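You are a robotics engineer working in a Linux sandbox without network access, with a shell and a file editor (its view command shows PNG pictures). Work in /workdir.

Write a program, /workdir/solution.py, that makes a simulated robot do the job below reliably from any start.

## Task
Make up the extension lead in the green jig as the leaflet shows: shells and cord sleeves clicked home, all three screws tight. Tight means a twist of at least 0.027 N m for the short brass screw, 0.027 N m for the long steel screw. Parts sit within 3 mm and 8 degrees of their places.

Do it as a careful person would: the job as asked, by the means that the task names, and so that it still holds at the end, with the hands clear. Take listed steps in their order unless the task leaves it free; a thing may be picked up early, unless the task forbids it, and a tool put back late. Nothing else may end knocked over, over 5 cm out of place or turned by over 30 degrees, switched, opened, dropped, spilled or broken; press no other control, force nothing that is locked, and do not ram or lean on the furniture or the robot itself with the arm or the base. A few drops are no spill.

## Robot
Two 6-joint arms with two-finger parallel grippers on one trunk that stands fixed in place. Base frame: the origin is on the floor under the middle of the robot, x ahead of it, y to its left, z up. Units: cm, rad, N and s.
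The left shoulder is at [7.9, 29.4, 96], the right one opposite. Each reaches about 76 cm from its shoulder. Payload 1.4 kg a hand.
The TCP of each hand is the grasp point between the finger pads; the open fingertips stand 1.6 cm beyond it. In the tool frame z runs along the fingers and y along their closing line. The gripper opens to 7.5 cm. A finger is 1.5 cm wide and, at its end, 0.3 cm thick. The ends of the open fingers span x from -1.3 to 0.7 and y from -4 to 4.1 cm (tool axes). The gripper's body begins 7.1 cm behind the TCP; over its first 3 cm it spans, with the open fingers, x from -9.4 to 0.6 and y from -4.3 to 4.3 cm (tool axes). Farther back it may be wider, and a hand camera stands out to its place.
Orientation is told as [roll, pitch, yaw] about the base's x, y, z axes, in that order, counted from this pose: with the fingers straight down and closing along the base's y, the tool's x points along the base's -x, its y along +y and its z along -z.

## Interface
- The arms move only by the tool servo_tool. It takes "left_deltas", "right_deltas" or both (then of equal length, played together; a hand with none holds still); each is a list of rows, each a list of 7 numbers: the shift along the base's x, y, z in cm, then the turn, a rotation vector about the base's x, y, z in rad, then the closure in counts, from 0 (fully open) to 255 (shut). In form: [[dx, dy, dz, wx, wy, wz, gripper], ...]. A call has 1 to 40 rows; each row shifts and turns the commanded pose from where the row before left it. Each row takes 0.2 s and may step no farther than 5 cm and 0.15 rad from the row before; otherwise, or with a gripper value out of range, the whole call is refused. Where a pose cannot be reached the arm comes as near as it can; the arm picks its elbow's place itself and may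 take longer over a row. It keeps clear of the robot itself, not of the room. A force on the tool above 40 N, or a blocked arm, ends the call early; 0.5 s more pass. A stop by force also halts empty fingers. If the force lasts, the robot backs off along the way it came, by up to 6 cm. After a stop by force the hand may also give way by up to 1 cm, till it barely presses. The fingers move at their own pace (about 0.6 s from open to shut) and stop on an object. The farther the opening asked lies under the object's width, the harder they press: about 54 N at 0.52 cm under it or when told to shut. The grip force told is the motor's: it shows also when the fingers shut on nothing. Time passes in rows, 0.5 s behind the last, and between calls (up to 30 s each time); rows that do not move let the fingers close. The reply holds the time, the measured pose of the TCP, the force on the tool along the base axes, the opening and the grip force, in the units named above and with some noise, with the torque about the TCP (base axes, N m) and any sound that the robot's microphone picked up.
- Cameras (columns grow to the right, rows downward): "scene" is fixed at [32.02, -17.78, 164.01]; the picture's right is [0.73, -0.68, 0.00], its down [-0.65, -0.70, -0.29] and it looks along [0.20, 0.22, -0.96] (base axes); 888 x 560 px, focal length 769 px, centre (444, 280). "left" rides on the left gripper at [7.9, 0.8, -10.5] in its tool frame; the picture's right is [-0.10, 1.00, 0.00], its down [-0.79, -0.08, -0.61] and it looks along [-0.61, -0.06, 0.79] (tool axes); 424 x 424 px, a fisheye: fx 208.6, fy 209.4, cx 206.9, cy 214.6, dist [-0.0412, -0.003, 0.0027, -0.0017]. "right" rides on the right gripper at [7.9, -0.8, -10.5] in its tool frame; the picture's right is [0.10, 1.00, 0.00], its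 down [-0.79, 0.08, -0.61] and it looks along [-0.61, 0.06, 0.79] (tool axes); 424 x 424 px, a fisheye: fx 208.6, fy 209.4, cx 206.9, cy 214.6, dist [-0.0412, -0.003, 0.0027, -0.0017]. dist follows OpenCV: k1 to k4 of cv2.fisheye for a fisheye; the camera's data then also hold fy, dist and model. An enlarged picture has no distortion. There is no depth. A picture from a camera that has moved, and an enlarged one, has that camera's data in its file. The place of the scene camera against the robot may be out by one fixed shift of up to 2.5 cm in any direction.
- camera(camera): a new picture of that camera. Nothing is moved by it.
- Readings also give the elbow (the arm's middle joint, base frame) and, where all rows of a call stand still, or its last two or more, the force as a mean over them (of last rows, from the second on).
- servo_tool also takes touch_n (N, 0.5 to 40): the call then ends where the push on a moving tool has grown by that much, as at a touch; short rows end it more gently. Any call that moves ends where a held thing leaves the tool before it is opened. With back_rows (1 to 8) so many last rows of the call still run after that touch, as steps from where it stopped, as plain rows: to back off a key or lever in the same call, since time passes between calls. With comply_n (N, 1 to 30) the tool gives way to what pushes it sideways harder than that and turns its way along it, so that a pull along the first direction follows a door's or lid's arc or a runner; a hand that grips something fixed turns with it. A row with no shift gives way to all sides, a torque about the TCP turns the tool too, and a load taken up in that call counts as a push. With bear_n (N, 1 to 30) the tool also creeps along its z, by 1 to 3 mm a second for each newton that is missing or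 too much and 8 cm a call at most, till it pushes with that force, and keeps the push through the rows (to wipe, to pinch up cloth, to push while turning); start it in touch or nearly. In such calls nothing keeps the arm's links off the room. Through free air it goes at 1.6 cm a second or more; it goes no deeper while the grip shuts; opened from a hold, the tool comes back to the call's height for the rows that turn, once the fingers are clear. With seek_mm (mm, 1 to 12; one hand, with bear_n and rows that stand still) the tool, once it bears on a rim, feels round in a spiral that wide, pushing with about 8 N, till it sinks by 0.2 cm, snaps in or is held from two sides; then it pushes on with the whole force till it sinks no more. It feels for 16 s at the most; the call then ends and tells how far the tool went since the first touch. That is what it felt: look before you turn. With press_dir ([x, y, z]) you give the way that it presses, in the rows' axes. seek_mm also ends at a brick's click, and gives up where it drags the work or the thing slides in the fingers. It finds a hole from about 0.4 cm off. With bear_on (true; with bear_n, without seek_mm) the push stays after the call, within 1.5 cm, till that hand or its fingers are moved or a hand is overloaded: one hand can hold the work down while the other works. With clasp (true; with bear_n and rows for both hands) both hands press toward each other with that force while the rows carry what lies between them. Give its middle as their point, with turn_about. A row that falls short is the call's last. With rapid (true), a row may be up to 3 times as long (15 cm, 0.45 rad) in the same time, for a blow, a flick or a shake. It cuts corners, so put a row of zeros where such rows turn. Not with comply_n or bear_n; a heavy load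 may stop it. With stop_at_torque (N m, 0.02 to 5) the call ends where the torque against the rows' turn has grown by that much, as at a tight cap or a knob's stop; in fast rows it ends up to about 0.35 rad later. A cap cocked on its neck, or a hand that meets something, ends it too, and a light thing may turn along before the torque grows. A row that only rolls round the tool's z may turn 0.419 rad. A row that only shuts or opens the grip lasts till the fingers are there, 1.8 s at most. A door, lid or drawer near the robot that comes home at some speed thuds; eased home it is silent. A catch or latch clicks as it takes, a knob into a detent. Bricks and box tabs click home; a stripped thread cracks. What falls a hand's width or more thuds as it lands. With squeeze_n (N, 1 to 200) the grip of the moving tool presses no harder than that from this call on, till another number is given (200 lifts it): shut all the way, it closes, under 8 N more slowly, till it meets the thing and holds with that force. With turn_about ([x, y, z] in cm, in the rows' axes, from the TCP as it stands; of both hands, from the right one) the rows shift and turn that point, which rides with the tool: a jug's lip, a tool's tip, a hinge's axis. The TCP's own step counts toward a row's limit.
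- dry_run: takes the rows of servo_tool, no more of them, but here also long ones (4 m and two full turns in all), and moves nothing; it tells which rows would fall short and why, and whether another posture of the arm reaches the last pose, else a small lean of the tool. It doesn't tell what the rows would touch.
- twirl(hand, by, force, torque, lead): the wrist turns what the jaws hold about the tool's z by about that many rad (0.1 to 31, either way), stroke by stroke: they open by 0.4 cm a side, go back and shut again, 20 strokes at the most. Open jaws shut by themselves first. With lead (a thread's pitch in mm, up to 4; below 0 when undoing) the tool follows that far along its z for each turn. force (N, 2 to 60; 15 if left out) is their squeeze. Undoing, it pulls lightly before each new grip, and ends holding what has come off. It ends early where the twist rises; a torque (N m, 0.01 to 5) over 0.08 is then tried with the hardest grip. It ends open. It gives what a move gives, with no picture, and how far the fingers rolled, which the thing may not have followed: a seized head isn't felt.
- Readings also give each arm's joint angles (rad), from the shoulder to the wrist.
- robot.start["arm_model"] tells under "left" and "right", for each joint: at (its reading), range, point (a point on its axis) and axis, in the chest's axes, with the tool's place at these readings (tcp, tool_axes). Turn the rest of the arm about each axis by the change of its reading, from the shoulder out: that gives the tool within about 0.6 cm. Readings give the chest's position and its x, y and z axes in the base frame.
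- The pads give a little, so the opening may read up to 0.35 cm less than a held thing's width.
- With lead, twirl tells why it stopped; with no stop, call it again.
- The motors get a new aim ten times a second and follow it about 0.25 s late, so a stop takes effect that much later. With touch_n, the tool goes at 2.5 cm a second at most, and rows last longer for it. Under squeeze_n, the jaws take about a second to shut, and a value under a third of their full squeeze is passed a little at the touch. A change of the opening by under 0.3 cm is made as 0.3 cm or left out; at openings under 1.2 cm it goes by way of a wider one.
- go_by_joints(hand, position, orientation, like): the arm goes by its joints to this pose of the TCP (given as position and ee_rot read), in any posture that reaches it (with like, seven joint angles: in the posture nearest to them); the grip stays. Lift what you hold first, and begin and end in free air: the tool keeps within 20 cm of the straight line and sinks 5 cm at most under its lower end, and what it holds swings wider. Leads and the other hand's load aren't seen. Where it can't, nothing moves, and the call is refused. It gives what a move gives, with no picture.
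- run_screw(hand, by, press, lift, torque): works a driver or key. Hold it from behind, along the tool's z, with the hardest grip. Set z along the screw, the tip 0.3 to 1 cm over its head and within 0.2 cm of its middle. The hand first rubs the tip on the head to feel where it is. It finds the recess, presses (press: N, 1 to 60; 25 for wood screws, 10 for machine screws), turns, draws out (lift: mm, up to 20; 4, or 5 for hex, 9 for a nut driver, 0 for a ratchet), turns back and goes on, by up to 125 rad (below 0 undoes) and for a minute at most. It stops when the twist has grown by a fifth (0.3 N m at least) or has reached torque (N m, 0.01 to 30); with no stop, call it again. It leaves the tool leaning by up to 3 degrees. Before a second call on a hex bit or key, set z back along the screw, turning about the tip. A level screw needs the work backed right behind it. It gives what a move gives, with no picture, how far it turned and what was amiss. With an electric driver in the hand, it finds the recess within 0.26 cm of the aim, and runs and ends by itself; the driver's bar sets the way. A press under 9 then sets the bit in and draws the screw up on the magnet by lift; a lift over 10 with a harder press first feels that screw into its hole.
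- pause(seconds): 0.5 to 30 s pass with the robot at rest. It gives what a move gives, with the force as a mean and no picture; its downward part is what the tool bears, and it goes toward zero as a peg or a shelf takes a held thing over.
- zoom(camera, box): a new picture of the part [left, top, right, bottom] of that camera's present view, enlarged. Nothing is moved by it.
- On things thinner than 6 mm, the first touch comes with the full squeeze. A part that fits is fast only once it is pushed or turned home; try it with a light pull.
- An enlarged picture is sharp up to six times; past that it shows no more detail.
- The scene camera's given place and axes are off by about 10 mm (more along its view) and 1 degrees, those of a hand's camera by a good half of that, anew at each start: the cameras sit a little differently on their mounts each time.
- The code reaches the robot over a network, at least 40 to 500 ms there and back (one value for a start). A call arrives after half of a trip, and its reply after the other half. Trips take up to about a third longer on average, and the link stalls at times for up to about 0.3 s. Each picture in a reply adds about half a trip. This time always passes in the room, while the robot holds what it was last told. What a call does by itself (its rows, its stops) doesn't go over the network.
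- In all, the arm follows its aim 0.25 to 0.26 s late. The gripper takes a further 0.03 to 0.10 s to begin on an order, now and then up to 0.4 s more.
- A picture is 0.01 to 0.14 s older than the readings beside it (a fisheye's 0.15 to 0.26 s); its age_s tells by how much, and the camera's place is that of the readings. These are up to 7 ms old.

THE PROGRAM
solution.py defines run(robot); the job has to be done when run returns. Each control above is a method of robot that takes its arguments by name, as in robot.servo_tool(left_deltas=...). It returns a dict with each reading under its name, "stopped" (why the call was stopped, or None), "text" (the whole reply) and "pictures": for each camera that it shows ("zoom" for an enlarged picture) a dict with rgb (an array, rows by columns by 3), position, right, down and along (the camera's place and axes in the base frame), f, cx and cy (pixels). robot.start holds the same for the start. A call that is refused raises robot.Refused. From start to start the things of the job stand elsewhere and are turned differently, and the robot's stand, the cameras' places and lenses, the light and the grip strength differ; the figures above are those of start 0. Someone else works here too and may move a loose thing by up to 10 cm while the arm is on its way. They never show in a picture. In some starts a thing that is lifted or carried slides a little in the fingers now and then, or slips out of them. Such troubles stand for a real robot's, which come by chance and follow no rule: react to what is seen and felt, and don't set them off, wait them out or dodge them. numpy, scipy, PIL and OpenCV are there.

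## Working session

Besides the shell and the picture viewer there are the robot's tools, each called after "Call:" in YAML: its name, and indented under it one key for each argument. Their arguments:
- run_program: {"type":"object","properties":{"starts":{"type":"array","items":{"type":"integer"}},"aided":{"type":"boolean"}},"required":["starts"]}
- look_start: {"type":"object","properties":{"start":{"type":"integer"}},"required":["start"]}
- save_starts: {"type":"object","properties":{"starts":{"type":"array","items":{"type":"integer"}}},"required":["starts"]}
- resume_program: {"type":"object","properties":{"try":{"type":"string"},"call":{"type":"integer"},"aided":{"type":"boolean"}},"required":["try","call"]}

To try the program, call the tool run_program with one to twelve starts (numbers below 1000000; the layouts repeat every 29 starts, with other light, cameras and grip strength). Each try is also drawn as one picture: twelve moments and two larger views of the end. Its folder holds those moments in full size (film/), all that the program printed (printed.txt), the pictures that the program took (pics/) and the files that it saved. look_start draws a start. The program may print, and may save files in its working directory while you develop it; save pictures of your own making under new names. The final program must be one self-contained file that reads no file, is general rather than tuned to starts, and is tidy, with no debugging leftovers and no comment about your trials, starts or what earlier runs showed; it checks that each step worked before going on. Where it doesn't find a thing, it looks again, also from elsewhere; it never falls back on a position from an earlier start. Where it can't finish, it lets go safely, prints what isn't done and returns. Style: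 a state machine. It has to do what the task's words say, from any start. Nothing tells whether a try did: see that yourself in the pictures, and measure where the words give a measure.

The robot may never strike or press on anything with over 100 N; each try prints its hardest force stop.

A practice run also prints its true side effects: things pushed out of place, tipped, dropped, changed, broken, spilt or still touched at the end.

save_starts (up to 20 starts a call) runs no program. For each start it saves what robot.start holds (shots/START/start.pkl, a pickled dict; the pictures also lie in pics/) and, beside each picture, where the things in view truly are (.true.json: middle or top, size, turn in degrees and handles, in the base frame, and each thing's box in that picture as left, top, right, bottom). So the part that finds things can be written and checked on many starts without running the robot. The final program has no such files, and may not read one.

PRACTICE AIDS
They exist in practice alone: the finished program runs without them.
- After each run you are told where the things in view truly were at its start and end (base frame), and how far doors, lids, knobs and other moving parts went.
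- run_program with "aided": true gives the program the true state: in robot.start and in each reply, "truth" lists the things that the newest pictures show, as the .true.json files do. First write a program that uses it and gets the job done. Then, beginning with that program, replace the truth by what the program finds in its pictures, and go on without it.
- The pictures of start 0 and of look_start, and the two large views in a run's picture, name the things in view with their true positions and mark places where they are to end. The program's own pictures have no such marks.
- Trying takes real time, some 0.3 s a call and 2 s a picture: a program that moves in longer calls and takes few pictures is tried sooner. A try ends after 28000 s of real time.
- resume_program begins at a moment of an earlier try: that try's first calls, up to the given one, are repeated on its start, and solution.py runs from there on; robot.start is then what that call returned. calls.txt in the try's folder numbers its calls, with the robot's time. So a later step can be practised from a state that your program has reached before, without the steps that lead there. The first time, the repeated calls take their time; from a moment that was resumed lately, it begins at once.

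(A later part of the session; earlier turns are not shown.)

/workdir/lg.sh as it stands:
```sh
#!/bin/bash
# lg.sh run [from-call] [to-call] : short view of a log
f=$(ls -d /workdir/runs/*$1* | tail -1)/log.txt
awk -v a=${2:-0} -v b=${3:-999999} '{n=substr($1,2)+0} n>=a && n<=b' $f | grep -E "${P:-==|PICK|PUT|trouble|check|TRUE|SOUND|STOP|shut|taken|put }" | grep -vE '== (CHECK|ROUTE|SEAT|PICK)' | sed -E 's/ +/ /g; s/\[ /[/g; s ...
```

```bash
cd /workdir; cat src/detect.py src/hand.py; grep -n -A14 -E '^def (prong|rail|screw)|"prong"' src/parts.py | head -90
```

```text
from plan import *

# ---------------------------------------------------------------- finding loose parts in a picture

METALS = {"rail": "brass", "prong": "brass", "brass screw": "brass", "steel screw": "steel"}
EVIDENCE = {"rail": 35, "prong": 32, "brass screw": 16, "steel screw": 14}
PAD = 110


def disc(radius):
    return cv2.getStructuringElement(cv2.MORPH_ELLIPSE, (2 * int(radius) + 1,) * 2)


def silhouette(shot, bodies):
    mask = np.zeros(shot.rgb.shape[:2], np.uint8)
    back = inv(shot.camera.world)
    for corners in (apply(body.world, piece) for body in bodies for piece in body.solid.pieces):
        if apply(back, corners)[:, 2].min() > 1:
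            cv2.fillConvexPoly(mask, cv2.convexHull(np.round(shot.project(corners) * 4).astype(np.int32)), 1, shift=2)
    return mask


def bins(normals):
    return np.round(np.arctan2(normals[:, 1], normals[:, 0]) / np.pi * 8).astype(int) % 8


def strange_edges(shot, outlined, covered):
    """At half size, for each of eight directions: the edges of the picture that no known thing accounts for."""
    gx, gy = (cv2.Sobel(shot.image, cv2.CV_32F, *d, ksize=3) / 8 for d in ((1, 0), (0, 1)))
    xx, xy, yy = (cv2.GaussianBlur((a * b).sum(2), (0, 0), 1.0) for a, b in ((gx, gx), (gx, gy), (gy, gy)))
    total = xx + yy + 2 * EDGE_CONTRAST ** 2
    known = np.zeros((8, *total.shape), np.uint8)
    for body in outlined:
        e = Edges(shot, body, outlined + covered, 3000)
        u, v = np.round(e.pixels).astype(int).T
        for k in (-1, 0, 1):
            known[(bins(e.normals) + k) % 8, v, u] = 1
    hidden, maps = cv2.dilate(silhouette(shot, covered), disc(3)), []
    for k, angle in enumerate(np.arange(8) * np.pi / 4):
        match = np.maximum((xx - yy) * np.cos(angle) + 2 * xy * np.sin(angle), 0) / total
        match = np.where(cv2.dilate(known[k], disc(3)) | hidden, 0.03, match ** 2).astype(np.float32)
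        maps.append(np.sqrt(cv2.GaussianBlur(match, (0, 0), 2.0)[::2, ::2]))
    return maps


def tint(shot, metal, point, covered):
    """At half size, from 0 to 1: how much the things near the point have that metal's colour."""
    red, yellow = np.moveaxis(chroma(cv2.GaussianBlur(shot.image, (0, 0), 0.8)[::2, ::2]) - shot.wood, 2, 0)
    if metal == "brass":
        plane = np.minimum(yellow - red - 0.02, 1.5 * yellow) / 0.13
    else:
        scale = shot.f / np.linalg.norm(point - shot.camera.world[:3, 3]) / 2
        thin = cv2.morphologyEx(red, cv2.MORPH_BLACKHAT, disc(0.7 * scale))
        plane = np.minimum(np.minimum(thin - 0.025, 0.03 - red), -0.05 - yellow) / 0.07
    return np.where(cv2.dilate(silhouette(shot, covered), disc(2))[::2, ::2], 0, np.tanh(np.maximum(plane, 0))).astype(np.float32)


def core(solid):
    """Steps from the solid's middle along its length, with weights: positive inside it, negative just past its ends."""
    half = np.eye(3)[np.argmax(solid.high - solid.low)] * (solid.high - solid.middle)
    shares = np.r_[np.linspace(-0.85, 0.85, 12), np.outer(1 + np.array([0.3, 0.6]) / half.max(), (1, -1)).ravel()]
    return np.outer(shares, half), np.where(np.abs(shares) < 1, 1 / 12, -0.17)


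def template(shot, solid, T, count=70):
    """Points of the solid's picture about its middle's, each with a map's number and a weight: edges, then inside and outside."""
    eye = apply(inv(T), shot.camera.world[:3, 3])
    index = solid.facing(eye)
    index = index[np.linspace(0, len(index) - 1, min(len(index), 2 * count)).astype(int)]
    index = index[~solid.hides(eye, solid.points[index])]
    points, middle = apply(T, solid.points[index]), shot.project(apply(T, solid.middle))
    pixels = shot.project(points)
    t = shot.project(points + 0.01 * solid.tangents[index] @ T[:3, :3].T) - pixels
    weights = np.linalg.norm(t, axis=1) * solid.weights[index]
    ray = eye - solid.points[index]
    weights *= np.where(((ray * solid.n1[index]).sum(1) > 0) == ((ray * solid.n2[index]).sum(1) > 0), 0.4, 1)
    steps, signs = core(solid)
    return [(pixels - middle, bins(np.c_[-t[:, 1], t[:, 0]]), weights / weights.sum()),
            (shot.project(apply(T, solid.middle + steps)) - middle, np.full(len(steps), 8), signs)]


def matches(shot, maps, kind, tile, span, count):
    """The best few (score, pixel of the middle, rotation) for a kind of part within a span (cm) of the tile's middle."""
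    solid = SOLIDS[kind]
    corners = shot.project(tile + box(-span, span, -span, span, 0, 0)) / 2
    low, high = (np.clip(c, 0, len(maps[0])).astype(int) for c in (corners.min(0), corners.max(0)))
    maps = np.pad(maps, ((0, 0), (PAD, PAD), (PAD, PAD)), constant_values=0.15)
    steps = int(2 * np.pi * solid.radius / 0.3)
    best, which, tried = np.zeros((high - low)[::-1], np.float32), np.zeros((high - low)[::-1], int), []
    if not best.size:
        return []

    def summed(offsets, numbers, weights):
        score = np.zeros_like(best)
        for (u, v), k, w in zip(np.clip(np.round(offsets / 2), -PAD, PAD).astype(int) + low + PAD, numbers, weights):
            cv2.scaleAdd(maps[k, v:v + best.shape[0], u:u + best.shape[1]], w, score, score)
        return score

    for R, yaw in product(rests(kind), np.arange(steps) * 2 * np.pi / steps):
        edges, inside = template(shot, solid, pose(rz(yaw), tile) @ lying(kind, R))
        score = summed(*edges) * (np.maximum(summed(*inside), 0) + 0.05 if kind in METALS else 1)
        which[score > best] = len(tried)
        np.maximum(best, score, out=best)
        tried.append(rz(yaw) @ R)
    peaks = np.argwhere(best >= cv2.dilate(best, np.ones((13, 13), np.uint8)))
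    peaks = sorted(map(tuple, peaks), key=lambda p: -best[p])[:count]
    return [(float(best[p]), 2.0 * (low + p[::-1]), tried[which[p]]) for p in peaks]


def metal_share(shot, part, screens):
    """How much of the part's picture has the colour of its metal."""
    if part.kind not in METALS:
        return 1.0
    inside = cv2.erode(silhouette(shot, [part]), disc(2))[::2, ::2] > 0
    return tint(shot, METALS[part.kind], part.middle, screens)[inside].mean() if inside.any() else 0.0


def unlike(kind, turns):
    """Those of the turns that differ for a part of this kind."""
    return [A for k, A in enumerate(turns) if not any(np.allclose(A, B @ S[:3, :3]) for B in turns[:k] for S in likenesses(kind))]


def propped_guesses(kind, R, point, shots, screens):
    """The ways in which a metal part could lie along the line in space that has its colour in all the pictures."""
    solid, random = SOLIDS[kind], np.random.default_rng(0)
    planes = [cv2.GaussianBlur(tint(shot, METALS[kind], point, screens), (0, 0), 3) for shot in shots]
    steps, weights = core(solid)
    mean, spread = np.r_[point, R @ unit(steps[0])], np.array([0.5, 0.5, 0.5, 0.25, 0.25, 0.4])
    for _ in range(8):
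        lines = mean + spread * random.normal(size=(1500, 6))
        points = lines[:, None, :3] + (steps @ unit(steps[0]))[:, None] * unit(lines[:, None, 3:])
        score = sum(shot.sample(shot.project(points) / 2, plane) @ weights for shot, plane in zip(shots, planes))
        best = lines[np.argsort(-score)[:80]]
        best[:, 3:] = unit(best[:, 3:])
        mean, spread = best.mean(0), best.std(0)
    frame = rz(np.arctan2(mean[4], mean[3])) @ ry(-np.arcsin(unit(mean[3:])[2]))
    along = np.eye(3) if steps[0, 0] else ry(np.pi / 2)
    turns = [frame @ rz(flip) @ rx(roll) @ along for flip, roll in product((0, np.pi), np.arange(8) * np.pi / 4)]
    return [Part(kind, pose(turn, mean[:3] - turn @ solid.middle)).doubt((0.15, 0.12, 0.12, 0.25, 0.1, 0.1), pose(frame, mean[:3]))
            for turn in unlike(kind, turns)]


class Detecting(Planner):
    def resting(self, kind, R, point, ray, height):
        """A part, turned like that, on the line of sight through the point, with the doubt that the ground there leaves."""
        solid = SOLIDS[kind]
        rest = lying(kind, R)
        under = apply(rest, solid.outline[::len(solid.outline) // 60]) * (1.1, 1.1, 0)
        lift, low, high = apply(rest, solid.middle)[2], 0.0, 0.0
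        for _ in range(3):
            middle = point + ray * ((low + high) / 2 + lift - point[2]) / ray[2]
            levels = height(middle + under)
            low, high = levels.min(), levels.max()
        part = Part(kind, shift(*middle - (0, 0, lift)) @ rest)
        step = 0.4 * (high - low)
        tilt = 0.03 + min(step / solid.radius, 0.25)
        part.doubt((0.2, 0.2, 0.04, tilt, tilt, 0.05 + 0.1 / solid.radius), pose(None, middle))
        return part.doubt((0, 0, step, 0, 0, 0), pose(rot(np.cross(UP, -ray)), middle))

    def clues(self, kind, shots):
        """Guesses (rotation, point, line of sight) at where a part of that kind lies, the likeliest first."""
        found, height = [], self.heights()
        for tile, shot in shots:
            covered = [b for b in self.parts if b.parent is None or b.parent.solid in SOLIDS.values()] + shot.hands
            plane = tint(shot, METALS.get(kind), tile, covered)
            if kind not in METALS or cv2.blur(plane, (4, 4)).max() > 0.4:
                maps = strange_edges(shot, [self.board, self.jig], covered) + [plane]
                for score, pixel, R in matches(shot, maps, kind, tile, TILE / 2 + 0.3, 3):
                    ray = unit(shot.rays(pixel))
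                    point = self.resting(kind, R, shot.on_level(pixel, 0), ray, height).middle
                    if point[1] > TABLE_EDGE - 0.5 and score > (0.12 if kind in METALS else 0.33):
                        refuted = sum(old == kind and np.linalg.norm(point - place) < 0.8 for old, place in self.false_leads)
                        found.append((score * 0.4 ** refuted, R, point, ray))
        self.note("clues", kind, [(int(100 * c[0]), *map(int, c[2][:2])) for c in sorted(found, key=lambda clue: -clue[0])[:6]])
        return [clue[1:] for clue in sorted(found, key=lambda clue: -clue[0])]

    def close_ups(self, part):
        """Pictures of a part's place from near by: from above, and from two other sides."""
        rays, point = [], part.middle
        points = apply(part.world, part.solid.outline[::len(part.solid.outline) // 20]) + 0.15 * UP
        for _ in range(3):
            views = [(*self.vantage(arm, point, 16 + part.solid.radius, rays, points=points), arm) for arm in self.arms.values() if arm.held is None]
            _, T, arm = min(views, key=lambda view: view[0] + 0.3 * (np.abs(view[2].q - PARKED).max() < 0.1))
            if T is None:
                return
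            arm.grip(OPEN)
            self.go(arm, T)
            self.look(arm, np.clip(point, (-35, -9, 0), (35, 9, 0)), 9)
            rays.append(unit(point - arm.camera.world[:3, 3]))
            yield self.still(arm, point, part.solid.radius + 1.4)

    def best_pose(self, guesses, shots):
        """The evidence for the best of the guessed parts, and that part, fitted to the pictures."""
        cameras = [shot.camera for shot in shots[1:]]

        def views(part):
            return [(shot, [part], self.obstacles(self.room, self.jig_slab) + shot.hands) for shot in shots]

        tried = []
        for part in guesses:
            whole = Fit(views(part), [part] + cameras)
            fit = Fit(views(part)[:1], [part]).search(3).keep()
            tried.append((fit.evidence() - 0.4 * fit.u @ fit.u, part, whole))
        best = []
        for _, part, whole in sorted(tried, key=lambda t: -t[0])[:4]:
            for view in views(part)[1:]:
                part.cov = part.cov * 3
                Fit([view], [part, view[0].camera]).search(3).keep()
            whole.adopt().solve((2.5, 1.6, 1.0))
            best.append((whole.evidence() - 0.4 * whole.u @ whole.u, part, whole, whole.u))
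            whole.undo()
            for camera, root in zip(cameras, whole.roots[1:]):
                camera.cov = root @ root.T
        evidence, part, whole, u = max(best, key=lambda t: t[0])
        whole.set(u)
        self.note("examined", self.arms["left"], whole, [int(t[0]) for t in best])
        T = part.T
        whole.undo()
        part.T = T
        part.doubt((0.08, 0.08, 0.06, 0.05, 0.05, 0.03), pose(None, part.middle), anew=True)
        return evidence / len(shots), part

    def level_guesses(self, kind, R, point, ray):
        """The ways in which a part could lie level at a clue, along the line that the clue's rotation gives it."""
        height = self.heights()
        yaw = next(np.arctan2(*(R @ rest.T)[1::-1, 0]) for rest in rests(kind) if (R @ rest.T)[2, 2] > 0.999)
        return [self.resting(kind, turn, point, ray, height)
                for turn in unlike(kind, [rz(yaw + flip) @ rest for rest, flip in product(rests(kind), (0, np.pi))])]

    def recognise(self, kind, clue, shots):
        """The part, level or propped up, if the close pictures bear out the clue; else None."""
        screens = self.obstacles(self.room, self.jig_slab, self.board, self.jig)
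        found = [(0, None)]
        for propped in (False, True)[:1 + (kind in METALS)]:
            guesses = propped_guesses(kind, *clue[:2], shots, screens) if propped else self.level_guesses(kind, *clue)
            evidence, part = self.best_pose(guesses, shots)
            colour = np.mean([metal_share(shot, part, screens) for shot in shots])
            self.note("found", kind, evidence, colour, twist(part.T))
            if colour > 0.3:
                found.append((evidence / EVIDENCE.get(kind, 50), part))
            if colour < 0.1 or found[-1][0] > 0.7:
                break
        evidence, part = max(found, key=lambda f: f[0])
        return part if evidence > 0.35 else None

    def examine(self, kind, clue):
        shots = list(self.close_ups(self.level_guesses(kind, *clue)[0]))
        self.note("closeups", kind, clue, shots)
        return self.recognise(kind, clue, shots) if len(shots) > 1 else None

    def seek(self, part):
        """Forget a part that has been moved, and look for it round the place where it was thought to be."""
        part.attach(None)
        self.parts.remove(part)
        self.last_seen[part.kind] = part.middle * (1, 1, 0)
        self.locate(part.kind, self.scan([self.last_seen[part.kind]]))

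    def revisit(self, part):
        """Look closely at a part that may have been disturbed, and seek it if it is not about where it was."""
        part.attach(None)
        self.parts.remove(part)
        shots, before = list(self.close_ups(part)), part.T
        part.doubt((0.2, 0.2, 0.1, 0.08, 0.08, 0.1), pose(None, part.middle), anew=True)
        found = len(shots) > 1 and self.best_pose([part], shots)[0] > 0.6 * EVIDENCE.get(part.kind, 50)
        self.parts.append(part)
        if not found:
            part.T = before
            self.seek(part)

    def locate(self, kind, shots, count=1):
        """Add up to that many parts of the kind to the known ones, by the clues in the pictures."""
        found, tried = [], []
        for R, point, ray in self.clues(kind, shots):
            if len(found) == count or len(tried) > count + 5:
                break
            if all(np.linalg.norm(point - old) > 0.8 for old in tried) and all(b.solid.distance(apply(inv(b.T), [point]))[0] > 0.35 for b in found):
                tried.append(point)
                part = self.examine(kind, (R, point, ray))
                if part is None:
                    self.false_leads.append((kind, point))
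                else:
                    found.append(part)
                    self.parts.append(part)
        return found
from parts import *

# ---------------------------------------------------------------- the hand, in tool axes

TIP_Z, EDGE_X, OPEN = 1.6, 0.7, 7.5


def finger_pieces():
    """The finger on the +y side, with the inner face of its tip at y = 0."""
    def section(z, back, outer):
        inner = 0.046 * (TIP_Z - z)
        return [(EDGE_X, inner + 0.05, z), (EDGE_X - 0.05, inner, z), (EDGE_X, outer - 0.05, z), (EDGE_X - 0.05, outer, z),
                (back, inner, z), (back, outer * (1 if z > 0 else 0.85), z)]
    end = [(x, y, TIP_Z) for x in (0.54, -0.45) for y in (0.025, 0.277)]
    levels = [section(*s) for s in ((1.46, -0.6, 0.327), (-1.16, -3.05, 0.79), (-3.1, -4.68, 1.6), (-4.6, -6.85, 2.23), (-5.9, -9.6, 2.4))]
    return [np.array(end + levels[0] + levels[1])] + [np.array(a + b) for a, b in zip(levels[1:-1], levels[2:])]


def finger(sign):
    pieces = [p * (1, sign, 1) for p in finger_pieces()]
    solid = Solid(pieces[:2], 0.12, plain=pieces[2:] + [box(-9.6, 0.8, 0, sign * 2.4, -7.1, -5.3)])
    solid.sharp[:], solid.halo = False, 0.04
    return solid


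def palm(side):
    y = 0.8 * SIDES[side]
    return Solid([], plain=[box(-9.6, 0.8, -4.3, 4.3, -9.0, -6.2), lathe([(-26, 3.0), (-9, 3.0)], -TCP_OFFSET, 0, 8),
                            box(-9.4, -7, -1.5, 1.5, -11, -9), box(-2, 8.5, y - 0.5, y + 0.5, -12.7, -11.7)])


def camera_mount(side):
    s = SIDES[side]
    return camera_pose(dict(position=(7.9, 0.8 * s, -10.5), right=(-0.1 * s, 1, 0), down=(-0.79, -0.08 * s, -0.61),
                            along=(-0.61, -0.06 * s, 0.79)))


FINGERS = {sign: finger(sign) for sign in (1, -1)}
CAMERA_HOUSING = Solid([], plain=[box(-1.2, 1.2, -1.2, 1.2, -2.6, -0.2)])
107:def prong():
108-    pin = lathe([(-1.35, 0.1), (-1.2, 0.2), (0.68, 0.2)], 0.15, 0, 16)[:, ::-1]
109-    foot = np.vstack([box(0.63, 1.35, -0.25, 0.25, -0.25, -0.02), box(0.7, 1.28, -0.18, 0.18, -0.35, -0.02)])
110-    return Solid([pin, box(0.63, 0.97, -0.24, 0.24, -0.05, 0.35), foot], 0.05)
111-
112-
113:def rail():
114-    strip = np.vstack([box(-3.7, 3.7, -0.24, 0.24, -0.43, -0.27), box(-3.6, 3.6, -0.14, 0.14, -0.55, -0.27)])
115-    clips = mirrored(*[box(x - 0.4, x + 0.4, 0.16, 0.21, -0.3, 0.56) for x in (-2.8, 0, 2.8)])
116-    return Solid([strip, box(-3.18, 3.18, -0.03, 0.03, -0.3, 0.33)] + clips, 0.08)
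117-
118-
119:def screw(length):
120-    """Its origin is the top of the head, and z points from the tip to the head."""
121-    return Solid([lathe([(-0.255, 0.272), (0, 0.272)], sides=16),
122-                  lathe([(-length, 0.04), (0.17 - length, 0.145), (-0.1, 0.145)], sides=12)], 0.04)
123-
124-
125-def driver():
126-    """Its origin is the middle of the blade's edge."""
127-    return Solid([lathe([(0.9, 0.19), (6.4, 0.19)], sides=12), lathe([(6.18, 0.8), (6.4, 1.02), (7.42, 0.82)], sides=24),
128-                  lathe([(7.42, 0.82), (8.27, 1.03), (13.0, 1.04), (13.4, 0.62)], sides=24)], 0.15,
129-                 plain=[lathe([(0, 0.15), (1.0, 0.19)], sides=8)])
130-
131-
132-SOLIDS = {
133-    "jig": Solid(jig_pieces(), 0.12),
--
141:    "prong": prong(),
142-    "rail": rail(),
143-    "steel screw": screw(1.8),
144-    "brass screw": screw(1.4),
145-    "screwdriver": driver(),
146-}
147-SIDE, OVER = rx(np.pi / 2), rx(np.pi)
148-RESTS = {
149:    "prong": (ry(-0.16), SIDE, SIDE.T, OVER), "rail": (np.eye(3), SIDE, OVER), "cream upper shell": (np.eye(3), OVER),
150-    "steel screw": (ry(0.085 - np.pi / 2),), "brass screw": (ry(0.115 - np.pi / 2),),
151-}
152-
153-
154-def rests(kind):
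155-    """The turns in which a part can lie on a level place."""
156-    return RESTS.get(kind, (np.eye(3),))
157-
158-
159-def lying(kind, R):
160-    """The pose of a part, turned like that, that lies on a level place with its middle over the origin."""
161-    solid = SOLIDS[kind]
162-    return pose(R, -np.r_[(R @ solid.middle)[:2], (solid.corners @ R[2]).min()])
163-
```

```bash
cd /workdir; cat src/arm.py; cat exp.py | head -150; sed -n 163,171p src/parts.py
```

```text
from hand import *

# ---------------------------------------------------------------- one arm

STIFFNESS = np.array([80.0, 80.0, 80.0, 11.0, 11.0, 11.0])
JOINT_OFFSET = np.radians([1.0, 1.0, 1.0, 2.0, 2.3, 3.0])
TOOL_OFFSET = np.array([0.15, 0.15, 0.15, 0.006, 0.006, 0.0])
JOINT_SLOP = np.radians([0.09, 0.07, 0.09, 0.14, 0.14, 0.18])
PARKED = np.array([0.0, 0.0, 1.9, 1.0, 0.0, 0.0])
FISHEYE_F, FISHEYE_K1 = 209.0, -0.043
UP = np.array([0, 0, 1.0])
HAND_BALLS = [(-TCP_OFFSET, 0, -13, 2.8), (-TCP_OFFSET, 0, -9, 4.0), (8.5, 0, -11.8, 1.2), (2.4, 0, -12, 1.2)]
FINGER_BALLS = [(0, 0, 0.6), (-3, 0.7, -2.1), (-9, 2, -6.3), (-4.4, 2, -6), (0, 2, -6)]


class Stuck(Exception):
    """A step could not be done as it was meant."""


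class Lost(Stuck):
    """A part is not where it was thought to be."""


class Crowded(Stuck):
    """The robot held one arm back from the other."""


class Askew(Stuck):
    """A tool has to be taken anew."""


class Grip:
    """The hand's pose on a part, the part's width there, and how awkward the grip is."""

    def __init__(self, T, width, cost=0.0):
        self.T, self.width, self.cost = T, width, cost


def between(A, B, t):
    return pose(rot(t * rotvec(B[:3, :3] @ A[:3, :3].T)) @ A[:3, :3], A[:3, 3] + t * (B[:3, 3] - A[:3, 3]))


def raised(T, z):
    return shift(0, 0, z) @ T


def apart(balls, others):
    """The room between two arms, apart from that between their fingers."""
    room = np.linalg.norm(balls[0][:, None] - others[0], axis=2) - balls[1][:, None] - others[1]
    room[-10:, -10:] = np.inf
    return room.min()


class Arm:
    """Keeps the command, the readings and a filter's estimate of where the hand truly is.

    The filter's state is the place of the arm's base on the board, that of the hand on the wrist,
    a fixed offset of each joint, and a slop of each joint that is forgotten as the arm moves.
    """

    def __init__(self, robot, side):
        self.robot, self.side = robot, side
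        self.command = self.read = read_pose(side, robot.start)
        self.q = inverse(side, self.read)
        picture = robot.start["pictures"][side]
        self.told_mount = inv(self.read) @ camera_pose(picture)
        self.lens = (picture["f"], np.array([picture["cx"], picture["cy"]]))
        self.base, self.tool, self.errors = np.eye(4), np.eye(4), np.zeros(12)
        self.P = np.diag(np.r_[np.zeros(6), TOOL_OFFSET, JOINT_OFFSET, JOINT_SLOP] ** 2)
        self.hand = Body(self.read, palm(side))
        self.camera = Body(self.told_mount, None, self.hand)
        self.housing = Body(np.eye(4), CAMERA_HOUSING, self.camera)
        self.fingers = [Body(np.eye(4), FINGERS[sign], self.hand) for sign in (1, -1)]
        self.opening, self.squeeze, self.held, self.wood = OPEN, None, None, None
        self.meant_grip, self.shut_width, self.clicks = None, 0.0, 0
        self.take(robot.start)

    @property
    def bodies(self):
        return [self.hand, self.housing] + self.fingers

    @property
    def T(self):
        return self.hand.T

    @property
    def emptied(self):
        return self.held is not None and self.opening == 0 and self.width < 0.6 * self.shut_width + 0.02

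    def present_grip(self):
        return Grip(inv(self.held.T), self.meant_grip.width)

    def take_over(self, part, grip, off, spread):
        """Count the part as held, with a grip that the hand missed by a small motion; shutting takes out some of that."""
        self.held, self.meant_grip, self.shut_width = part, grip, self.width
        part.parent, part.T = self.hand, inv(grip.T @ motion(off * (1, 0, 1, 0.5, 1, 0)))
        part.doubt(spread, self.T @ shift(0, 0, TIP_Z), anew=True)

    def solids(self, T, opening=None, loaded=False):
        """The hand's solids, and with it its load's, each with its pose if the hand is at T."""
        half = (self.width if opening is None else opening) / 2
        found = [(T @ shift(0, sign * half, 0), FINGERS[sign]) for sign in (1, -1)]
        found += [(T, self.hand.solid), (T @ self.camera.T, CAMERA_HOUSING)]
        return found + ([(T @ self.held.T, self.held.solid)] if loaded and self.held is not None else [])

    # ---- estimate

    def take(self, reply):
        self.width, self.grip_force = reply[self.side + "_grip_width"], reply[self.side + "_grip_force"]
        force = reply.get(self.side + "_mean force", reply[self.side + "_ft_force"])
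        self.force = self.base[:3, :3] @ force
        self.torque = self.base[:3, :3] @ reply[self.side + "_torque"]
        for body, sign in zip(self.fingers, (1, -1)):
            body.T = shift(0, sign * self.width / 2, 0)
        self.moved_to(read_pose(self.side, reply))

    def moved_to(self, read):
        q = inverse(self.side, read)
        q = self.q if q is None else q
        step = np.abs(q - self.q)
        kept = np.r_[np.ones(18), np.exp(-step.max() / 0.25 - 0.15 * np.minimum(step / 0.004, 1))]
        self.errors[6:] *= kept[18:]
        self.P = self.P * np.outer(kept, kept) + np.diag(np.r_[np.zeros(18), JOINT_SLOP ** 2 * (1 - kept[18:] ** 2)])
        self.read, self.q = read, q
        self.predict()

    def predict(self):
        q = self.q + self.errors[:6] + self.errors[6:]
        T = forward(self.side, q) @ self.tool
        joints = adjoint(pose(T[:3, :3].T)) @ jacobian(self.side, q, T[:3, 3])
        self.rates = np.hstack([adjoint(inv(T)), np.eye(6), joints, joints])
        self.hand.T = self.predicted = self.base @ T
        self.hand.cov = self.predicted_cov = self.rates @ self.P @ self.rates.T + 1e-9 * np.eye(6)

    def learn(self):
        """Take over into the filter what a fit has made of the hand's pose."""
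        gain = self.P @ self.rates.T @ np.linalg.inv(self.predicted_cov)
        fitted = self.hand.T
        self.P = self.P - gain @ (self.predicted_cov - self.hand.cov) @ gain.T
        for _ in range(2):
            change = gain @ twist(inv(self.predicted) @ fitted)
            self.base, self.tool = self.base @ motion(change[:6]), self.tool @ motion(change[6:12])
            self.errors = self.errors + change[12:]
            self.predict()

    def loosen(self):
        """Allow for more slop in the joints, in a posture unlike those that the filter has learnt from."""
        self.P[18:, 18:] += np.diag(4 * JOINT_SLOP) ** 2
        self.predict()

    def move_fingers(self, change):
        """The fingers lie by this change (tool axes) from where the camera was thought to have them."""
        self.tool, self.camera.T = self.tool @ change, inv(change) @ self.camera.T
        self.predict()

    def joints_for(self, T):
        """The joint readings at which the hand would be at T, or None."""
        q = inverse(self.side, inv(self.base) @ T @ inv(self.tool))
        return None if q is None else q - self.errors[:6] - self.errors[6:]

    def pose_at(self, q):
        return self.base @ forward(self.side, q + self.errors[:6] + self.errors[6:]) @ self.tool

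    # ---- pictures

    def picture(self, point, radius):
        """An enlarged picture of a ball of that radius round the point."""
        p = apply(inv(self.camera.world), point)
        off = np.arctan2(np.hypot(p[0], p[1]), p[2])
        f, centre = self.lens
        middle = centre + f * off * (1 + FISHEYE_K1 * off ** 2) * p[:2] / max(np.hypot(p[0], p[1]), 1e-6)
        half = int(np.clip(f * np.arctan(radius / np.linalg.norm(p)), 35, 150))
        u, v = (int(c) for c in np.clip(middle, 25 + half, 399 - half))
        picture = self.robot.zoom(camera=self.side, box=[u - half, v - half, u + half, v + half])["pictures"]["zoom"]
        self.moved_to(camera_pose(picture) @ inv(self.told_mount))
        lens = Body(np.eye(4), None, self.camera).doubt((0.01, 0.01, 0.005 * np.linalg.norm(p), 0.001, 0.001, 0.001))
        return Shot(picture, lens)

    def balls(self, q, opening=None):
        """Middles (robot's frame) and radii of balls round the arm; the last ten are round the fingers."""
        T, points, axes = chain(self.side, q)
        half = (self.width if opening is None else opening) / 2
        tool = np.array(HAND_BALLS + [(x, sign * (y + half), z, 1.0) for sign in (1, -1) for x, y, z in FINGER_BALLS])
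        middles = [np.linspace(points[2], points[3], 7), points[4] + np.outer((0, 3.4, 6.8), axes[4]), apply(T, tool[:, :3])]
        return np.vstack(middles), np.r_[[4.6] * 6, 5.0, [3.9] * 3, tool[:, 3]]

    # ---- motion

    def row(self, T):
        """The row that takes the command to T, as nearly as its rounded numbers can."""
        step = np.round(T[:3, 3] - self.command[:3, 3], 2)
        turn = np.round(rotvec(T[:3, :3] @ self.command[:3, :3].T), 3)
        self.command = pose(rot(turn) @ self.command[:3, :3], self.command[:3, 3] + step)
        return [float(v) for v in (*step, *turn, 255 * (1 - self.opening / OPEN))]

    def send(self, commands, **options):
        """Play commanded poses (base frame), one a row; None stands still. Tells why it was stopped, if it was."""
        if self.squeeze is not None:
            options["squeeze_n"], self.squeeze = self.squeeze, None
        for k in range(0, len(commands), 40):
            rows = [self.row(self.command if T is None else T) for T in commands[k:k + 40]]
            self.reply = self.robot.servo_tool(**{self.side + "_deltas": rows}, **options)
            self.take(self.reply)
            heard = " ".join(line for line in self.reply["text"].splitlines() if line.startswith("heard"))
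            self.clicks += heard.count("snap") + heard.count("click") - heard.count("pop")
            crowded = "meet the other arm" in self.reply["text"]
            if self.reply["stopped"] or crowded:
                self.command = self.read
            if self.emptied:
                raise Lost("the %s has slipped out" % self.held.kind)
            if crowded:
                raise Crowded("the arms are in each other's way")
            if self.reply["stopped"]:
                return self.reply["stopped"]
        return None

    def follow(self, postures, speed=1.0):
        """Go through joint postures, easing in and out."""
        lag = twist(inv(self.read) @ self.command)
        if np.linalg.norm(lag[:3]) > 1.6 or np.linalg.norm(lag[3:]) > 0.045:
            self.command = self.read
        start = inverse(self.side, self.command)
        knots = np.array([self.q if start is None else start] + list(postures))
        fine = np.vstack([np.linspace(a, b, 12, endpoint=False) for a, b in zip(knots[:-1], knots[1:])] + [knots[-1:]])
        poses = [forward(self.side, q) for q in fine]
        steps = [twist(inv(A) @ B) for A, B in zip(poses[:-1], poses[1:])]
        elbow = np.abs(np.diff(fine[:, 2])) / np.clip(0.2 * (fine[1:, 2] - FORE_BEND), 0.03, 0.16)
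        cost = np.r_[0, np.cumsum([max(np.linalg.norm(s[:3]) / 2.6, np.linalg.norm(s[3:]) / 0.105, e, 1e-6) for s, e in zip(steps, elbow)])]
        count = int(cost[-1] / speed) + 4
        pace = np.minimum(np.minimum(np.arange(count) + 1, count - np.arange(count)), 3)
        times = np.cumsum(pace) / pace.sum() * cost[-1]
        path = np.array([np.interp(times, cost, column) for column in fine.T]).T
        return self.send([forward(self.side, q) for q in path] + [None] * 2)

    def glide(self, change, step=0.25, rest=1, **options):
        """Move the command in a straight line by a change of pose told on the board."""
        end = inv(self.base) @ change @ self.base @ self.command
        s = twist(inv(self.command) @ end)
        count = int(max(np.linalg.norm(s[:3]) / step, np.linalg.norm(s[3:]) / min(0.1, step / 8))) + 1
        return self.send([between(self.command, end, (k + 1) / count) for k in range(count)] + [None] * rest, **options)

    def miss(self, T, point):
        """How far the hand's point (tool axes) and its turn are from where the pose T has them."""
        return apply(T, point) - apply(self.T, point), rotvec(T[:3, :3] @ self.T[:3, :3].T)

    def nudge(self, offset, turn=(0, 0, 0), point=(0, 0, TIP_Z), **options):
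        pivot = apply(self.T, point)
        return self.glide(pose(rot(turn), pivot + offset) @ pose(None, -pivot), **options)

    def settle(self, T, point=(0, 0, TIP_Z), within=(0.04, 0.04, 0.08), angle=0.012, tries=8):
        """Correct by the readings till the point is that near (board axes) to where T has it."""
        for k in range(tries + 1):
            offset, turn = self.miss(T, point)
            if (np.abs(offset) < within).all() and np.linalg.norm(turn) < angle:
                return True
            if k < tries:
                gain = 0.9 if np.linalg.norm(offset) > 0.25 else 0.65
                self.nudge(gain * offset, 0.7 * turn, point, step=0.3)
        return False

    def lower(self, T, point=(0, 0, TIP_Z), within=0.07, step=0.3):
        """Go down to T in short steps, keeping the point over its place; tells how far the command went on after a touch."""
        idle = 0.0
        for _ in range(20 + int(-5 * self.miss(T, point)[0][2])):
            offset, turn = self.miss(T, point)
            if offset[2] > -0.06 or idle > 1.3:
                break
            sink = min(0.03 - offset[2] + 0.5 * idle, step) * np.clip(2.2 - np.linalg.norm(offset[:2]) / within, 0.15, 1)
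            self.nudge(np.r_[0.65 * offset[:2], -sink], 0.6 * turn, point, step=0.2)
            idle = max(0, idle + sink - 2 * max(self.miss(T, point)[0][2] - offset[2], 0))
        return idle

    def set_on(self, T, point=(0, 0, TIP_Z), within=0.07):
        """Go down to T or to a touch, and take the load off the hand there."""
        idle = self.lower(T, point, within)
        if idle > 0.3:
            self.nudge(idle * UP, step=0.5)

    def rise(self, height, point=(0, 0, TIP_Z), way=UP):
        """Go straight up, or another way, till the readings show about that distance gained."""
        T = shift(*height * way) @ self.T
        for _ in range(5):
            offset, _ = self.miss(T, point)
            if offset @ way < 0.3:
                break
            self.nudge(0.6 * offset + (0.4 * offset @ way + 0.5) * way, point=point, step=0.4)

    def roll(self, angle, step=0.14, rest=1, **options):
        """Turn the last joint alone."""
        return self.lead(np.array([0, 0, 0, 0, 0, angle]), int(abs(angle) / step) + 1, rest, **options)

    def grip(self, opening, squeeze=None):
        self.opening, self.squeeze = float(np.clip(opening, 0, OPEN)), squeeze
        self.send([None] * 2)

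    def give(self, force, point):
        """By how much each soft joint has to be led on for the hand's point to press with that force (board axes)."""
        J = jacobian(self.side, self.q, apply(self.read, point))[:3]
        return J.T @ (self.base[:3, :3].T @ force) / 100 / STIFFNESS

    def lead(self, change, count=8, rest=1, **options):
        """Move the command evenly by a change of the joint angles."""
        start = inverse(self.side, self.command)
        start = self.q if start is None else start
        path = [forward(self.side, start + change * (k + 1) / count) for k in range(count)]
        return self.send(path + [None] * rest, **options)
from dev import *
TOP=Job
def resume(robot,run,name):
    cell=load(robot,glob.glob('/workdir/runs/*'+run+'*')[-1]+'/cp_%s.pkl'%name)
    for k,v in dict(berth=BERTH,grip=None,failed=None,jig_home=None,stowed=True,false_leads=[]).items(): cell.__dict__.setdefault(k,v)
    if not isinstance(getattr(cell,'last_seen',0),dict): cell.last_seen={}
    for p in cell.parts: p.__dict__.setdefault('turns',0.); p.__dict__.setdefault('snaps',0)
    if getattr(cell,'part',None) is not None and cell.todo and cell.state.name=='ROUTE': cell.route=Route(cell,cell.part,cell.goal())
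    return cell
def truth(name):
    t=getattr(ROB[0],'last_truth',[]); t=t if isinstance(t,list) else t.get('things',[])
    return [x for x in t if name in x.get('name','')]
def views(cell,arm,point,radius,n=3,dist=15,free=(),rays=None):
    rays=rays or []; point=np.array(point,float)
    for k in range(n):
        c,T=cell.vantage(arm,point,dist,rays)
        if T is None: break
        cell.go(arm,T); rays.append(unit(point-arm.camera.world[:3,3])); cell.look(arm,point,radius,free)
        for b in free: log(short(b),tw(b.T),np.sqrt(np.diag(b.cov)))
def gdesc(h): 
    T=h.T; return '%s tilt=%s x=%s open=%.2f cost=%.2f gT=%s w=%.2f drop=%.2f'%(h.arm.side,np.degrees(np.arcsin(T[2,:2])).round(0),T[:2,0].round(1),h.opening,h.cost,h.grip.T[:3,3].round(2),h.grip.width,h.drop)
_pick,_put=Handling.pick,Handling.put
def pick(s,part,hold,*a,**k): log('PICK',gdesc(hold),tw(part.world)); return _pick(s,part,hold,*a,**k)
def put(s,hold,onto,seat,*a,**k): log('PUT',gdesc(hold),tw(seat)); return _put(s,hold,onto,seat,*a,**k)
Handling.pick,Handling.put=pick,put
def truelog(cell):
    if cell.state.name in('CHECK','NEXT') and (cell.part is not None) and cell.part.kind!='screwdriver':
        J=truth('board'); 
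        if not J: return
        Jx,Jy=J[0]['centre'][0],J[0]['centre'][1]+3; key=cell.part.kind.split(); key=key[0]+' cord' if 'sleeve' in key else cell.part.kind
        o=[np.array([-(t['centre'][1]-Jy),t['centre'][0]-Jx,t['centre'][2]-73,(t.get('yaw',0)+270)%360-180,t.get('tilt',0)]) for t in truth(key) if 'centre' in t]
        if o: log('TRUE',min(o,key=lambda v:np.linalg.norm(v[:3]-cell.part.middle)),'est',cell.part.middle.round(2))
HOOK[0]=truelog
def go(cell):
    import dev; dev.T0=time.time()
    try: cell.run()
    except Enough: log('ENOUGH')
    except Exception:
        import traceback; log('CRASH',traceback.format_exc())


def spins(count):
    return [pose(rz(2 * np.pi * k / count)) for k in range(count)]


def likenesses(kind):
    """The turns that leave a part as it was."""
    return spins(2 if kind == "rail" else 8 if "screw" in kind and kind != "screwdriver" else 1)
```

```bash
cd /workdir; for d in runs/071_start3[0-9] runs/071_start4*; do echo "$(basename $d) $(tail -1 $d/log.txt | cut -c1-16)"; done | tr '\n' ';'; echo; grep '== NEXT' runs/071_start39/log.txt | cut -c1-100; grep -B6 -A1 -m1 'each other' runs/071_start40/log.txt | cut -c1-170;  grep -B5 -m1 'each other' runs/071_start32/log.txt | cut -c1-170; grep -n 'def note' -A28 dev.py | cut -c1-170
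```

```text
071_start30 [977 1926s] ENOU;071_start31 [482 1128s] == F;071_start32 ;071_start33 [435 1049s] == F;071_start34 [652 1293s] ENOU;071_start35 [1336 2707s] == ;071_start36 [1081 2198s] == ;071_start37 [617 1205s] ENOU;071_start38 [406 848s] == FI;071_start39 [2201 4430s] == ;071_start40 [982 2200s] == F;071_start41 [533 1130s] == F;
[180 460s] == NEXT cream lower shell real 894 cpu 145
[231 557s] == NEXT white lower shell real 1012 cpu 163
[276 643s] == NEXT prong real 1147 cpu 186
[310 717s] == NEXT prong real 1217 cpu 198
[443 934s] == NEXT rail real 1450 cpu 227
[491 1031s] == NEXT rail real 1526 cpu 238
[542 1120s] == NEXT black sleeve real 1607 cpu 251
[647 1340s] == NEXT white sleeve real 1808 cpu 293
[714 1472s] == NEXT cream upper shell real 1924 cpu 326
[791 1610s] == NEXT white upper shell real 2016 cpu 342
[851 1736s] == NEXT steel screw real 2100 cpu 363
[943 1938s] == NEXT steel screw real 2209 cpu 398
[1036 2148s] == NEXT brass screw real 2323 cpu 435
[1124 2358s] == NEXT  real 2438 cpu 477
[1421 2972s] == NEXT  real 2760 cpu 552
[1674 3453s] == NEXT  real 3001 cpu 586
[2127 4308s] == NEXT  real 3536 cpu 632
[2201 4430s] == NEXT  real 3609 cpu 648
[26 62s] look #6 r 0.62 u2=7 jig:0.62/915(43) | h:-0.22,0.55,0.05,-0.6,-0.6,-0.1
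[28 70s] look #7 r 0.61 u2=7 jig:0.55/735(32) | h:0.18,-0.15,0.05,0.3,0.3,0.2
[30 78s] look #8 r 0.69 u2=4 jig:0.69/1844(66) | h:-0.08,0.07,0.05,-0.2,0.1,0.3
[33 90s] look #9 l 0.59 u2=1 jig:0.59/665(35) | h:0.05,0.12,0.00,0.1,0.2,0.1
[35 99s] look #10 l 0.74 u2=0  | h:0.01,-0.04,-0.09,-0.1,0.1,-0.1
[35 99s] detour left 0.0 3 [ 1.5   28.974] [ 1.5  -2.09]
[36 109s] trouble the arms are in each other's way
[36 109s] == RECOVER cream lower shell real 175 cpu 32
[100 213s] closeups #25
[100 213s] examined #26 l 0.94/0.91/0.91 u2=10 cream_upper:0.92/3242(252) | c:-0.39,-0.08,0.07,-0.3,0.1,-0.2 [247, 206, 206, 110]
[100 213s] found cream upper shell 82.619 1.0 [-20.542   0.481   0.068  -0.005   0.002  -0.004]
[100 213s] clues rail [(67, -38, -9), (64, -29, 1), (63, -29, 1), (58, -39, -9), (40, -28, 1), (35, -39, -8)]
[103 237s] look #27 l 0.63 u2=1  | h:-0.04,-0.05,0.01,0.0,0.0,0.1
[107 245s] trouble the arms are in each other's way
29:def note(self,what,*a):
30-    if len(a)>=2 and isinstance(a[1],Fit):
31-        arm,fit=a[:2]; N[0]+=1
32-        seen=list(dict.fromkeys(r[0] for r in fit.tally)); L=fit.lengths
33-        log(what,'#%d'%N[0],arm.side[0],'/'.join('%.2f'%fit.share(None,v[0]) for v in fit.views),'u2=%.0f'%(fit.u@fit.u),' '.join('%s:%.2f/%d(%.0f)'%(short(b).replace(
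34-        if DUMP[0]:
35-            fr={}
36-            def frozen(b):
37-                if id(b) not in fr: fr[id(b)]=Body(b.world,b.solid); fr[id(b)].kind=short(b)
38-                return fr[id(b)]
39-            Pk(open('dbg/%04d.pkl'%N[0],'wb')).dump([(dict(rgb=sh.rgb,f=sh.f,cx=sh.c[0]+.5,cy=sh.c[1]+.5),sh.camera.world,[frozen(b) for b in seen_],[frozen(b) for b i
40-        ims=[overlay(sh,seen,scr,label='#%d %s %.2f'%(N[0],what,fit.share())) for sh,seen,scr in fit.views]
41-        Image.fromarray(np.hstack(ims)).save('dbg/%04d.jpg'%N[0],quality=92)
42-    elif what=='state':
43-        log('==',a[0],self.todo[0].kind if self.todo else '','real %.0f cpu %.0f'%(time.time()-T0,time.process_time()))
44-        if a[0] in ('NEXT','PRESS','CHECK','FETCH','TIGHTEN','STOW','RECOVER','FIND','PICK','ROUTE'):
45-            r,h,self.route,self.how=self.route,self.how,None,None; save(self,'%d'%ROB[0].calls,False); self.route,self.how=r,h
46-        if HOOK[0]: HOOK[0](self)
47-        if time.time()-T0>LIMIT[0] or a[0] in LIMIT[1:] or a[0]=='NEXT' and self.wanted in LIMIT[1:]: raise Enough
48-    elif what=='closeups':
49-        N[0]+=1; log('closeups #%d'%N[0]); r,h,self.route,self.how=self.route,self.how,None,None; Pk(open('dbg/cu%04d.pkl'%N[0],'wb')).dump(((self,*a),0)); self.route,
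50-    elif what!='travel':
51-        log(what,*a)
52-        if what=='trouble' and 'is to be seen' in str(a[0]) or time.time()-T0>LIMIT[0]+400: raise Enough
53-Cell.note=note
54-def snap(cell,point,half=74,name=''):
55-    """scene camera zoom near a board point, for my own eyes"""
56-    r=cell.robot; p=r.start['pictures'].get('scene') or getattr(cell,'scene',None) or r.camera(camera='scene')['pictures']['scene']; cell.scene=p
57-    d=apply(inv(cell.arms['right'].base),point)-p['position']; z=d@p['along']; u,v=p['f']*(d@p['right'])/z+p['cx'],p['f']*(d@p['down'])/z+p['cy']
```

```bash
cd /workdir; for s in 35 40 37; do echo "## $s"; P='PICK |PUT|trouble|check|TRUE|put |taken|shut' W=130 ./lg.sh 071_start$s 0 1000 | awk '/white lower/{f=1} f' | sed -n '2,40p' | grep -v '== ' | awk 'NR<=22'; done
```

```text
## 35
[290] TRUE [2.2 3.2 1.9 0. 0. ] est [2.3 3.23 1.92]
[290] PICK right tilt=[14. -0.] x=[-0.8 -0.5] open=1.50 cost=0.16 gT=[-0.13 0. 1.65] w=0.40 drop=0.00 [-4.84 -9.04 0.25 2.28 -9.5 
[313] shut [-0.015 -0.024 0.102 0.001 -0.001 0.002] 0.41 0.4 16.0
[315] PUT right tilt=[24. -0.] x=[-0.9 0. ] open=1.50 cost=0.49 gT=[-0.13 0. 1.65] w=0.40 drop=0.10 [-2.25 -0.95 0.55 0. 0. 0. ]
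[336] put (array([0.05 , -0.196, -0.099]), array([-0.009, -0.004, -0.001])) [-1.121 2.685 1.018]
[340] TRUE [-0.9 2.1 2.2 -7. 109. ] est [0.02 2.15 2.05]
[340] check prong [0.017 -0.088 -0.098 0.014 -0.058 0.074]
[340] TRUE [-0.9 2.1 2.2 -7. 109. ] est [0.02 2.15 2.05]
[340] PICK left tilt=[-2. -2.] x=[0.4 -0.9] open=0.84 cost=0.46 gT=[-0.54 0. 1.69] w=0.40 drop=0.00 [-13.71 -4.8 0.24 -4.53 -10.01
[367] shut [0.078 0.057 0.072 -0.001 0.001 -0. ] 0.3 0.4 16.6
[368] PUT left tilt=[-3. 0.] x=[-0.5 -0.9] open=1.50 cost=0.15 gT=[-0.54 0. 1.69] w=0.40 drop=0.00 [-8.5 -8.5 0.24 -9.6 -5.54 -119
[391] put (array([0.029, 0.049, -0.026]), array([-0. , -0.001, 0.002])) [-0.1 -0.302 0.599]
[395] PICK right tilt=[24. 3.] x=[0.4 0.8] open=1.10 cost=0.59 gT=[-0.33 0. 1.59] w=0.40 drop=0.00 [-8.55 -8.5 0.23 -8.36 -8.61 -1
[424] shut [-0.008 -0.007 0.107 -0. 0.004 0. ] 0.3 0.4 25.0
[426] PUT right tilt=[34. -0.] x=[-0.8 -0. ] open=1.50 cost=0.88 gT=[-0.33 0. 1.59] w=0.40 drop=0.20 [-2.25 0.95 0.55 0. 0. 0. ]
[447] put (array([-0.065, 0.135, -0.018]), array([0.005, 0.005, 0.001])) [-0.383 -3.306 0.474]
[451] TRUE [0.1 4.1 2.1 1. 5. ] est [0.07 4.12 2.08]
[451] check prong [0.095 -0.039 -0.047 0.008 -0.084 0.005]
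[451] TRUE [0.1 4.1 2.1 1. 5. ] est [0.07 4.12 2.08]
[451] PICK left tilt=[-24. -1.] x=[0.8 -0.5] open=1.52 cost=0.00 gT=[-0.23 0. 1.84] w=0.42 drop=0.00 [-29.22 -4.32 1.43 0.16 -1.66
[468] shut [0.04 0.123 -0.081 -0.002 0.006 0.004] 0.37 0.42 20.2
[469] PUT left tilt=[-24. -1.] x=[-0.9 -0. ] open=1.52 cost=0.44 gT=[-0.23 0. 1.84] w=0.42 drop=0.10 [-0.5 -0.95 0.75 0. 0. 0. ]
## 40
[337] TRUE [2.2 3.2 1.9 1. 0. ] est [2.3 3.21 1.92]
[337] PICK left tilt=[-10. 1.] x=[-0.7 -0.7] open=1.50 cost=0.00 gT=[-0.3 0. 1.61] w=0.40 drop=0.00 [-33.2 -11.44 -0.69 4.13 -9.09
[363] shut [0.092 -0.014 0.09 0.001 0.006 -0.002] 0.29 0.4 19.2
[364] PUT left tilt=[-9. 0.] x=[-0. -1.] open=1.50 cost=0.25 gT=[-0.3 0. 1.61] w=0.40 drop=0.00 [-14.5 -8. 0.24 7.2 -7.2 89.79]
[391] put (array([-0.056, -0.018, -0.135]), array([0. , 0.002, -0.001])) [-1.872 -1.542 1.191]
[395] PICK right tilt=[-10. -2.] x=[0. -1.] open=1.50 cost=0.13 gT=[-0.55 0. 1.61] w=0.40 drop=0.00 [-14.51 -7.9 0.26 6.41 -8.98 8
[421] shut [-0.008 0.039 0.101 -0.002 -0.003 -0.001] 0.29 0.4 18.3
[423] PUT right tilt=[-0. -0.] x=[-1. -0.] open=1.50 cost=0.36 gT=[-0.55 0. 1.61] w=0.40 drop=0.00 [-2.25 -0.95 0.55 0. 0. 0. ]
[452] put (array([0.003, 0.032, -0.324]), array([0.001, 0.001, -0.002])) [-0.197 -0.598 -0.209]
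[456] TRUE [0.2 1.6 2.2 26. 36. ] est [0.21 1.56 2.07]
[456] check prong [0.174 -0.62 -0.058 -0.149 0.048 0.291]
[456] trouble the prong does not sit in its place
[484] PICK right tilt=[3. -1.] x=[0.9 0.4] open=1.50 cost=0.21 gT=[0.06 0. 1.64] w=0.40 drop=0.00 [0.18 1.66 2.21 9.48 -35.68 25.5
[503] shut [0.059 -0.027 0.116 -0.003 0.002 0.002] 0.29 0.4 23.4
[505] PUT right tilt=[-34. 0.] x=[0.8 0. ] open=1.50 cost=0.23 gT=[0.06 0. 1.64] w=0.40 drop=0.00 [-2.25 -0.95 0.55 0. 0. 0. ]
[531] put (array([0.003, -0.051, -0.09 ]), array([-0.003, -0.001, 0.001])) [0.926 -5.602 0.427]
[535] trouble the prong is not where it was
[565] PICK left tilt=[-24. -1.] x=[-0.7 -0.6] open=1.60 cost=0.28 gT=[1.46 0. 1.46] w=0.50 drop=0.00 [-15.96 1.91 0.26 -11.34 -5.4
[579] shut [-0.004 -0.127 -0.056 0.004 -0.002 0.002] 0.44 0.5 18.8
[580] PUT left tilt=[-25. 0.] x=[-0.5 -0.8] open=1.60 cost=0.02 gT=[1.46 0. 1.46] w=0.50 drop=0.00 [-14.5 -7.5 0.24 -9.6 -5.54 -11
[599] put (array([0.013, -0.007, -0.026]), array([0. , 0.001, -0.003])) [0.118 -0.329 1.794]
[604] PICK right tilt=[3. 2.] x=[0.5 0.9] open=1.50 cost=0.15 gT=[-0.22 0. 1.67] w=0.40 drop=0.00 [-14.48 -7.53 0.22 -8.96 -7.44 -
## 37
[265] TRUE [2.2 3.2 1.9 0. 0. ] est [2.18 3.18 1.95]
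[265] PICK right tilt=[-25. 0.] x=[-0.1 -0.9] open=1.50 cost=0.00 gT=[-0.4 0. 1.61] w=0.40 drop=0.00 [-7.31 -11.05 -0.07 20.84 19.
[289] shut [0.057 -0.011 0.074 0. 0.001 0.002] 0.28 0.4 18.5
[291] PUT right tilt=[0. 0.] x=[1. -0.] open=1.50 cost=0.13 gT=[-0.4 0. 1.61] w=0.40 drop=0.00 [-2.25 -0.95 0.55 0. 0. 0. ]
[309] put (array([-0.03 , 0.063, -0.05 ]), array([0.001, 0. , 0.004])) [0.397 -0.605 0.295]
[313] TRUE [-0. 2.2 2.1 1. 4. ] est [0.01 2.24 2.1 ]
[313] check prong [0.011 -0.013 -0.032 -0.01 -0.074 -0. ]
[313] TRUE [-0. 2.2 2.1 1. 4. ] est [0.01 2.24 2.1 ]
[313] PICK right tilt=[-10. -1.] x=[0.9 -0.3] open=0.84 cost=0.96 gT=[-0.3 0. 1.61] w=0.40 drop=0.00 [-10.9 -6.47 0.26 13.63 -3.22
[333] shut [0.105 -0.015 0.078 -0. 0.003 -0. ] 0.28 0.4 17.4
[335] PUT right tilt=[-0. -0.] x=[-1. -0.] open=1.50 cost=0.20 gT=[-0.3 0. 1.61] w=0.40 drop=0.10 [-2.25 0.95 0.55 0. 0. 0. ]
[356] put (array([-0.058, 0.015, -0.095]), array([-0.002, -0.002, 0.002])) [-0.503 0.794 0.507]
[360] TRUE [-0. 4.1 2.1 1. 5. ] est [-0.12 4.07 2.36]
[360] check prong [-0.146 -0.075 0.236 -0.005 -0.02 0.011]
[360] trouble the prong does not sit in its place
[372] PICK right tilt=[6. 2.] x=[-1. -0.] open=1.50 cost=0.02 gT=[-0.47 0. 1.67] w=0.40 drop=0.00 [-0.03 4.07 2.19 2.14 -5.72 1.25
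[388] shut [-0.051 0.022 0.101 0.002 -0.001 -0. ] 0.28 0.4 26.9
[389] PUT right tilt=[12. -0.] x=[-1. -0.] open=1.50 cost=0.02 gT=[-0.47 0. 1.67] w=0.40 drop=0.00 [-2.25 0.95 0.55 0. 0. 0. ]
[407] put (array([-0.039, 0.001, -0.103]), array([-0., -0., -0.])) [0.39 -0.115 1.102]
[411] TRUE [-0. 4.1 2.1 0. 6. ] est [-0.1 4.07 2.29]
[411] check prong [-0.082 -0.046 0.163 0.057 -0.023 0.003]
[411] TRUE [-0. 4.1 2.1 0. 6. ] est [-0.1 4.07 2.29]
```

```bash
cd /workdir; cat sh2.py | head -30; python3 sh2.py 4 071_35:300-340:200 071_40:440-456:200
```

```text
"""sh2.py cols run:call-call[:crop] ... : overlays of the looks in those call ranges -> pics/a.png"""
import sys,glob,re,os
from dbg import *
cols=int(sys.argv[1]); ims=[]
for a in sys.argv[2:]:
    run,rng,*crop=a.split(':'); d=glob.glob('/workdir/runs/'+run.replace('_','_start'))[-1]; lo,hi=map(int,(rng+'-'+rng).split('-')[:2])
    for l in open(d+'/log.txt'):
        m=re.match(r'\[(\d+) \d+s\] \w+ #(\d+)',l)
        if m and lo<=int(m[1])<=hi and os.path.exists(d+'/dbg/%04d.jpg'%int(m[2])):
            im=np.array(Image.open(d+'/dbg/%04d.jpg'%int(m[2])))
            new=[im[:,k:k+424] for k in range(0,im.shape[1],424)] if im.shape[0]==424 else [cv2.resize(im[:,164:724],(424,424),interpolation=cv2.INTER_AREA)]
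            if crop: c=int(crop[0]); new=[cv2.resize(x[c:-c,c:-c],(424,424),interpolation=cv2.INTER_CUBIC) for x in new]
            for x in new: x=x.copy(); cv2.putText(x,'%s c%s'%(run,m[1]),(4,418),0,.5,(255,255,255),1); ims.append(x)
grid(ims,cols,'/workdir/pics/a.png'); print(len(ims))
10
```

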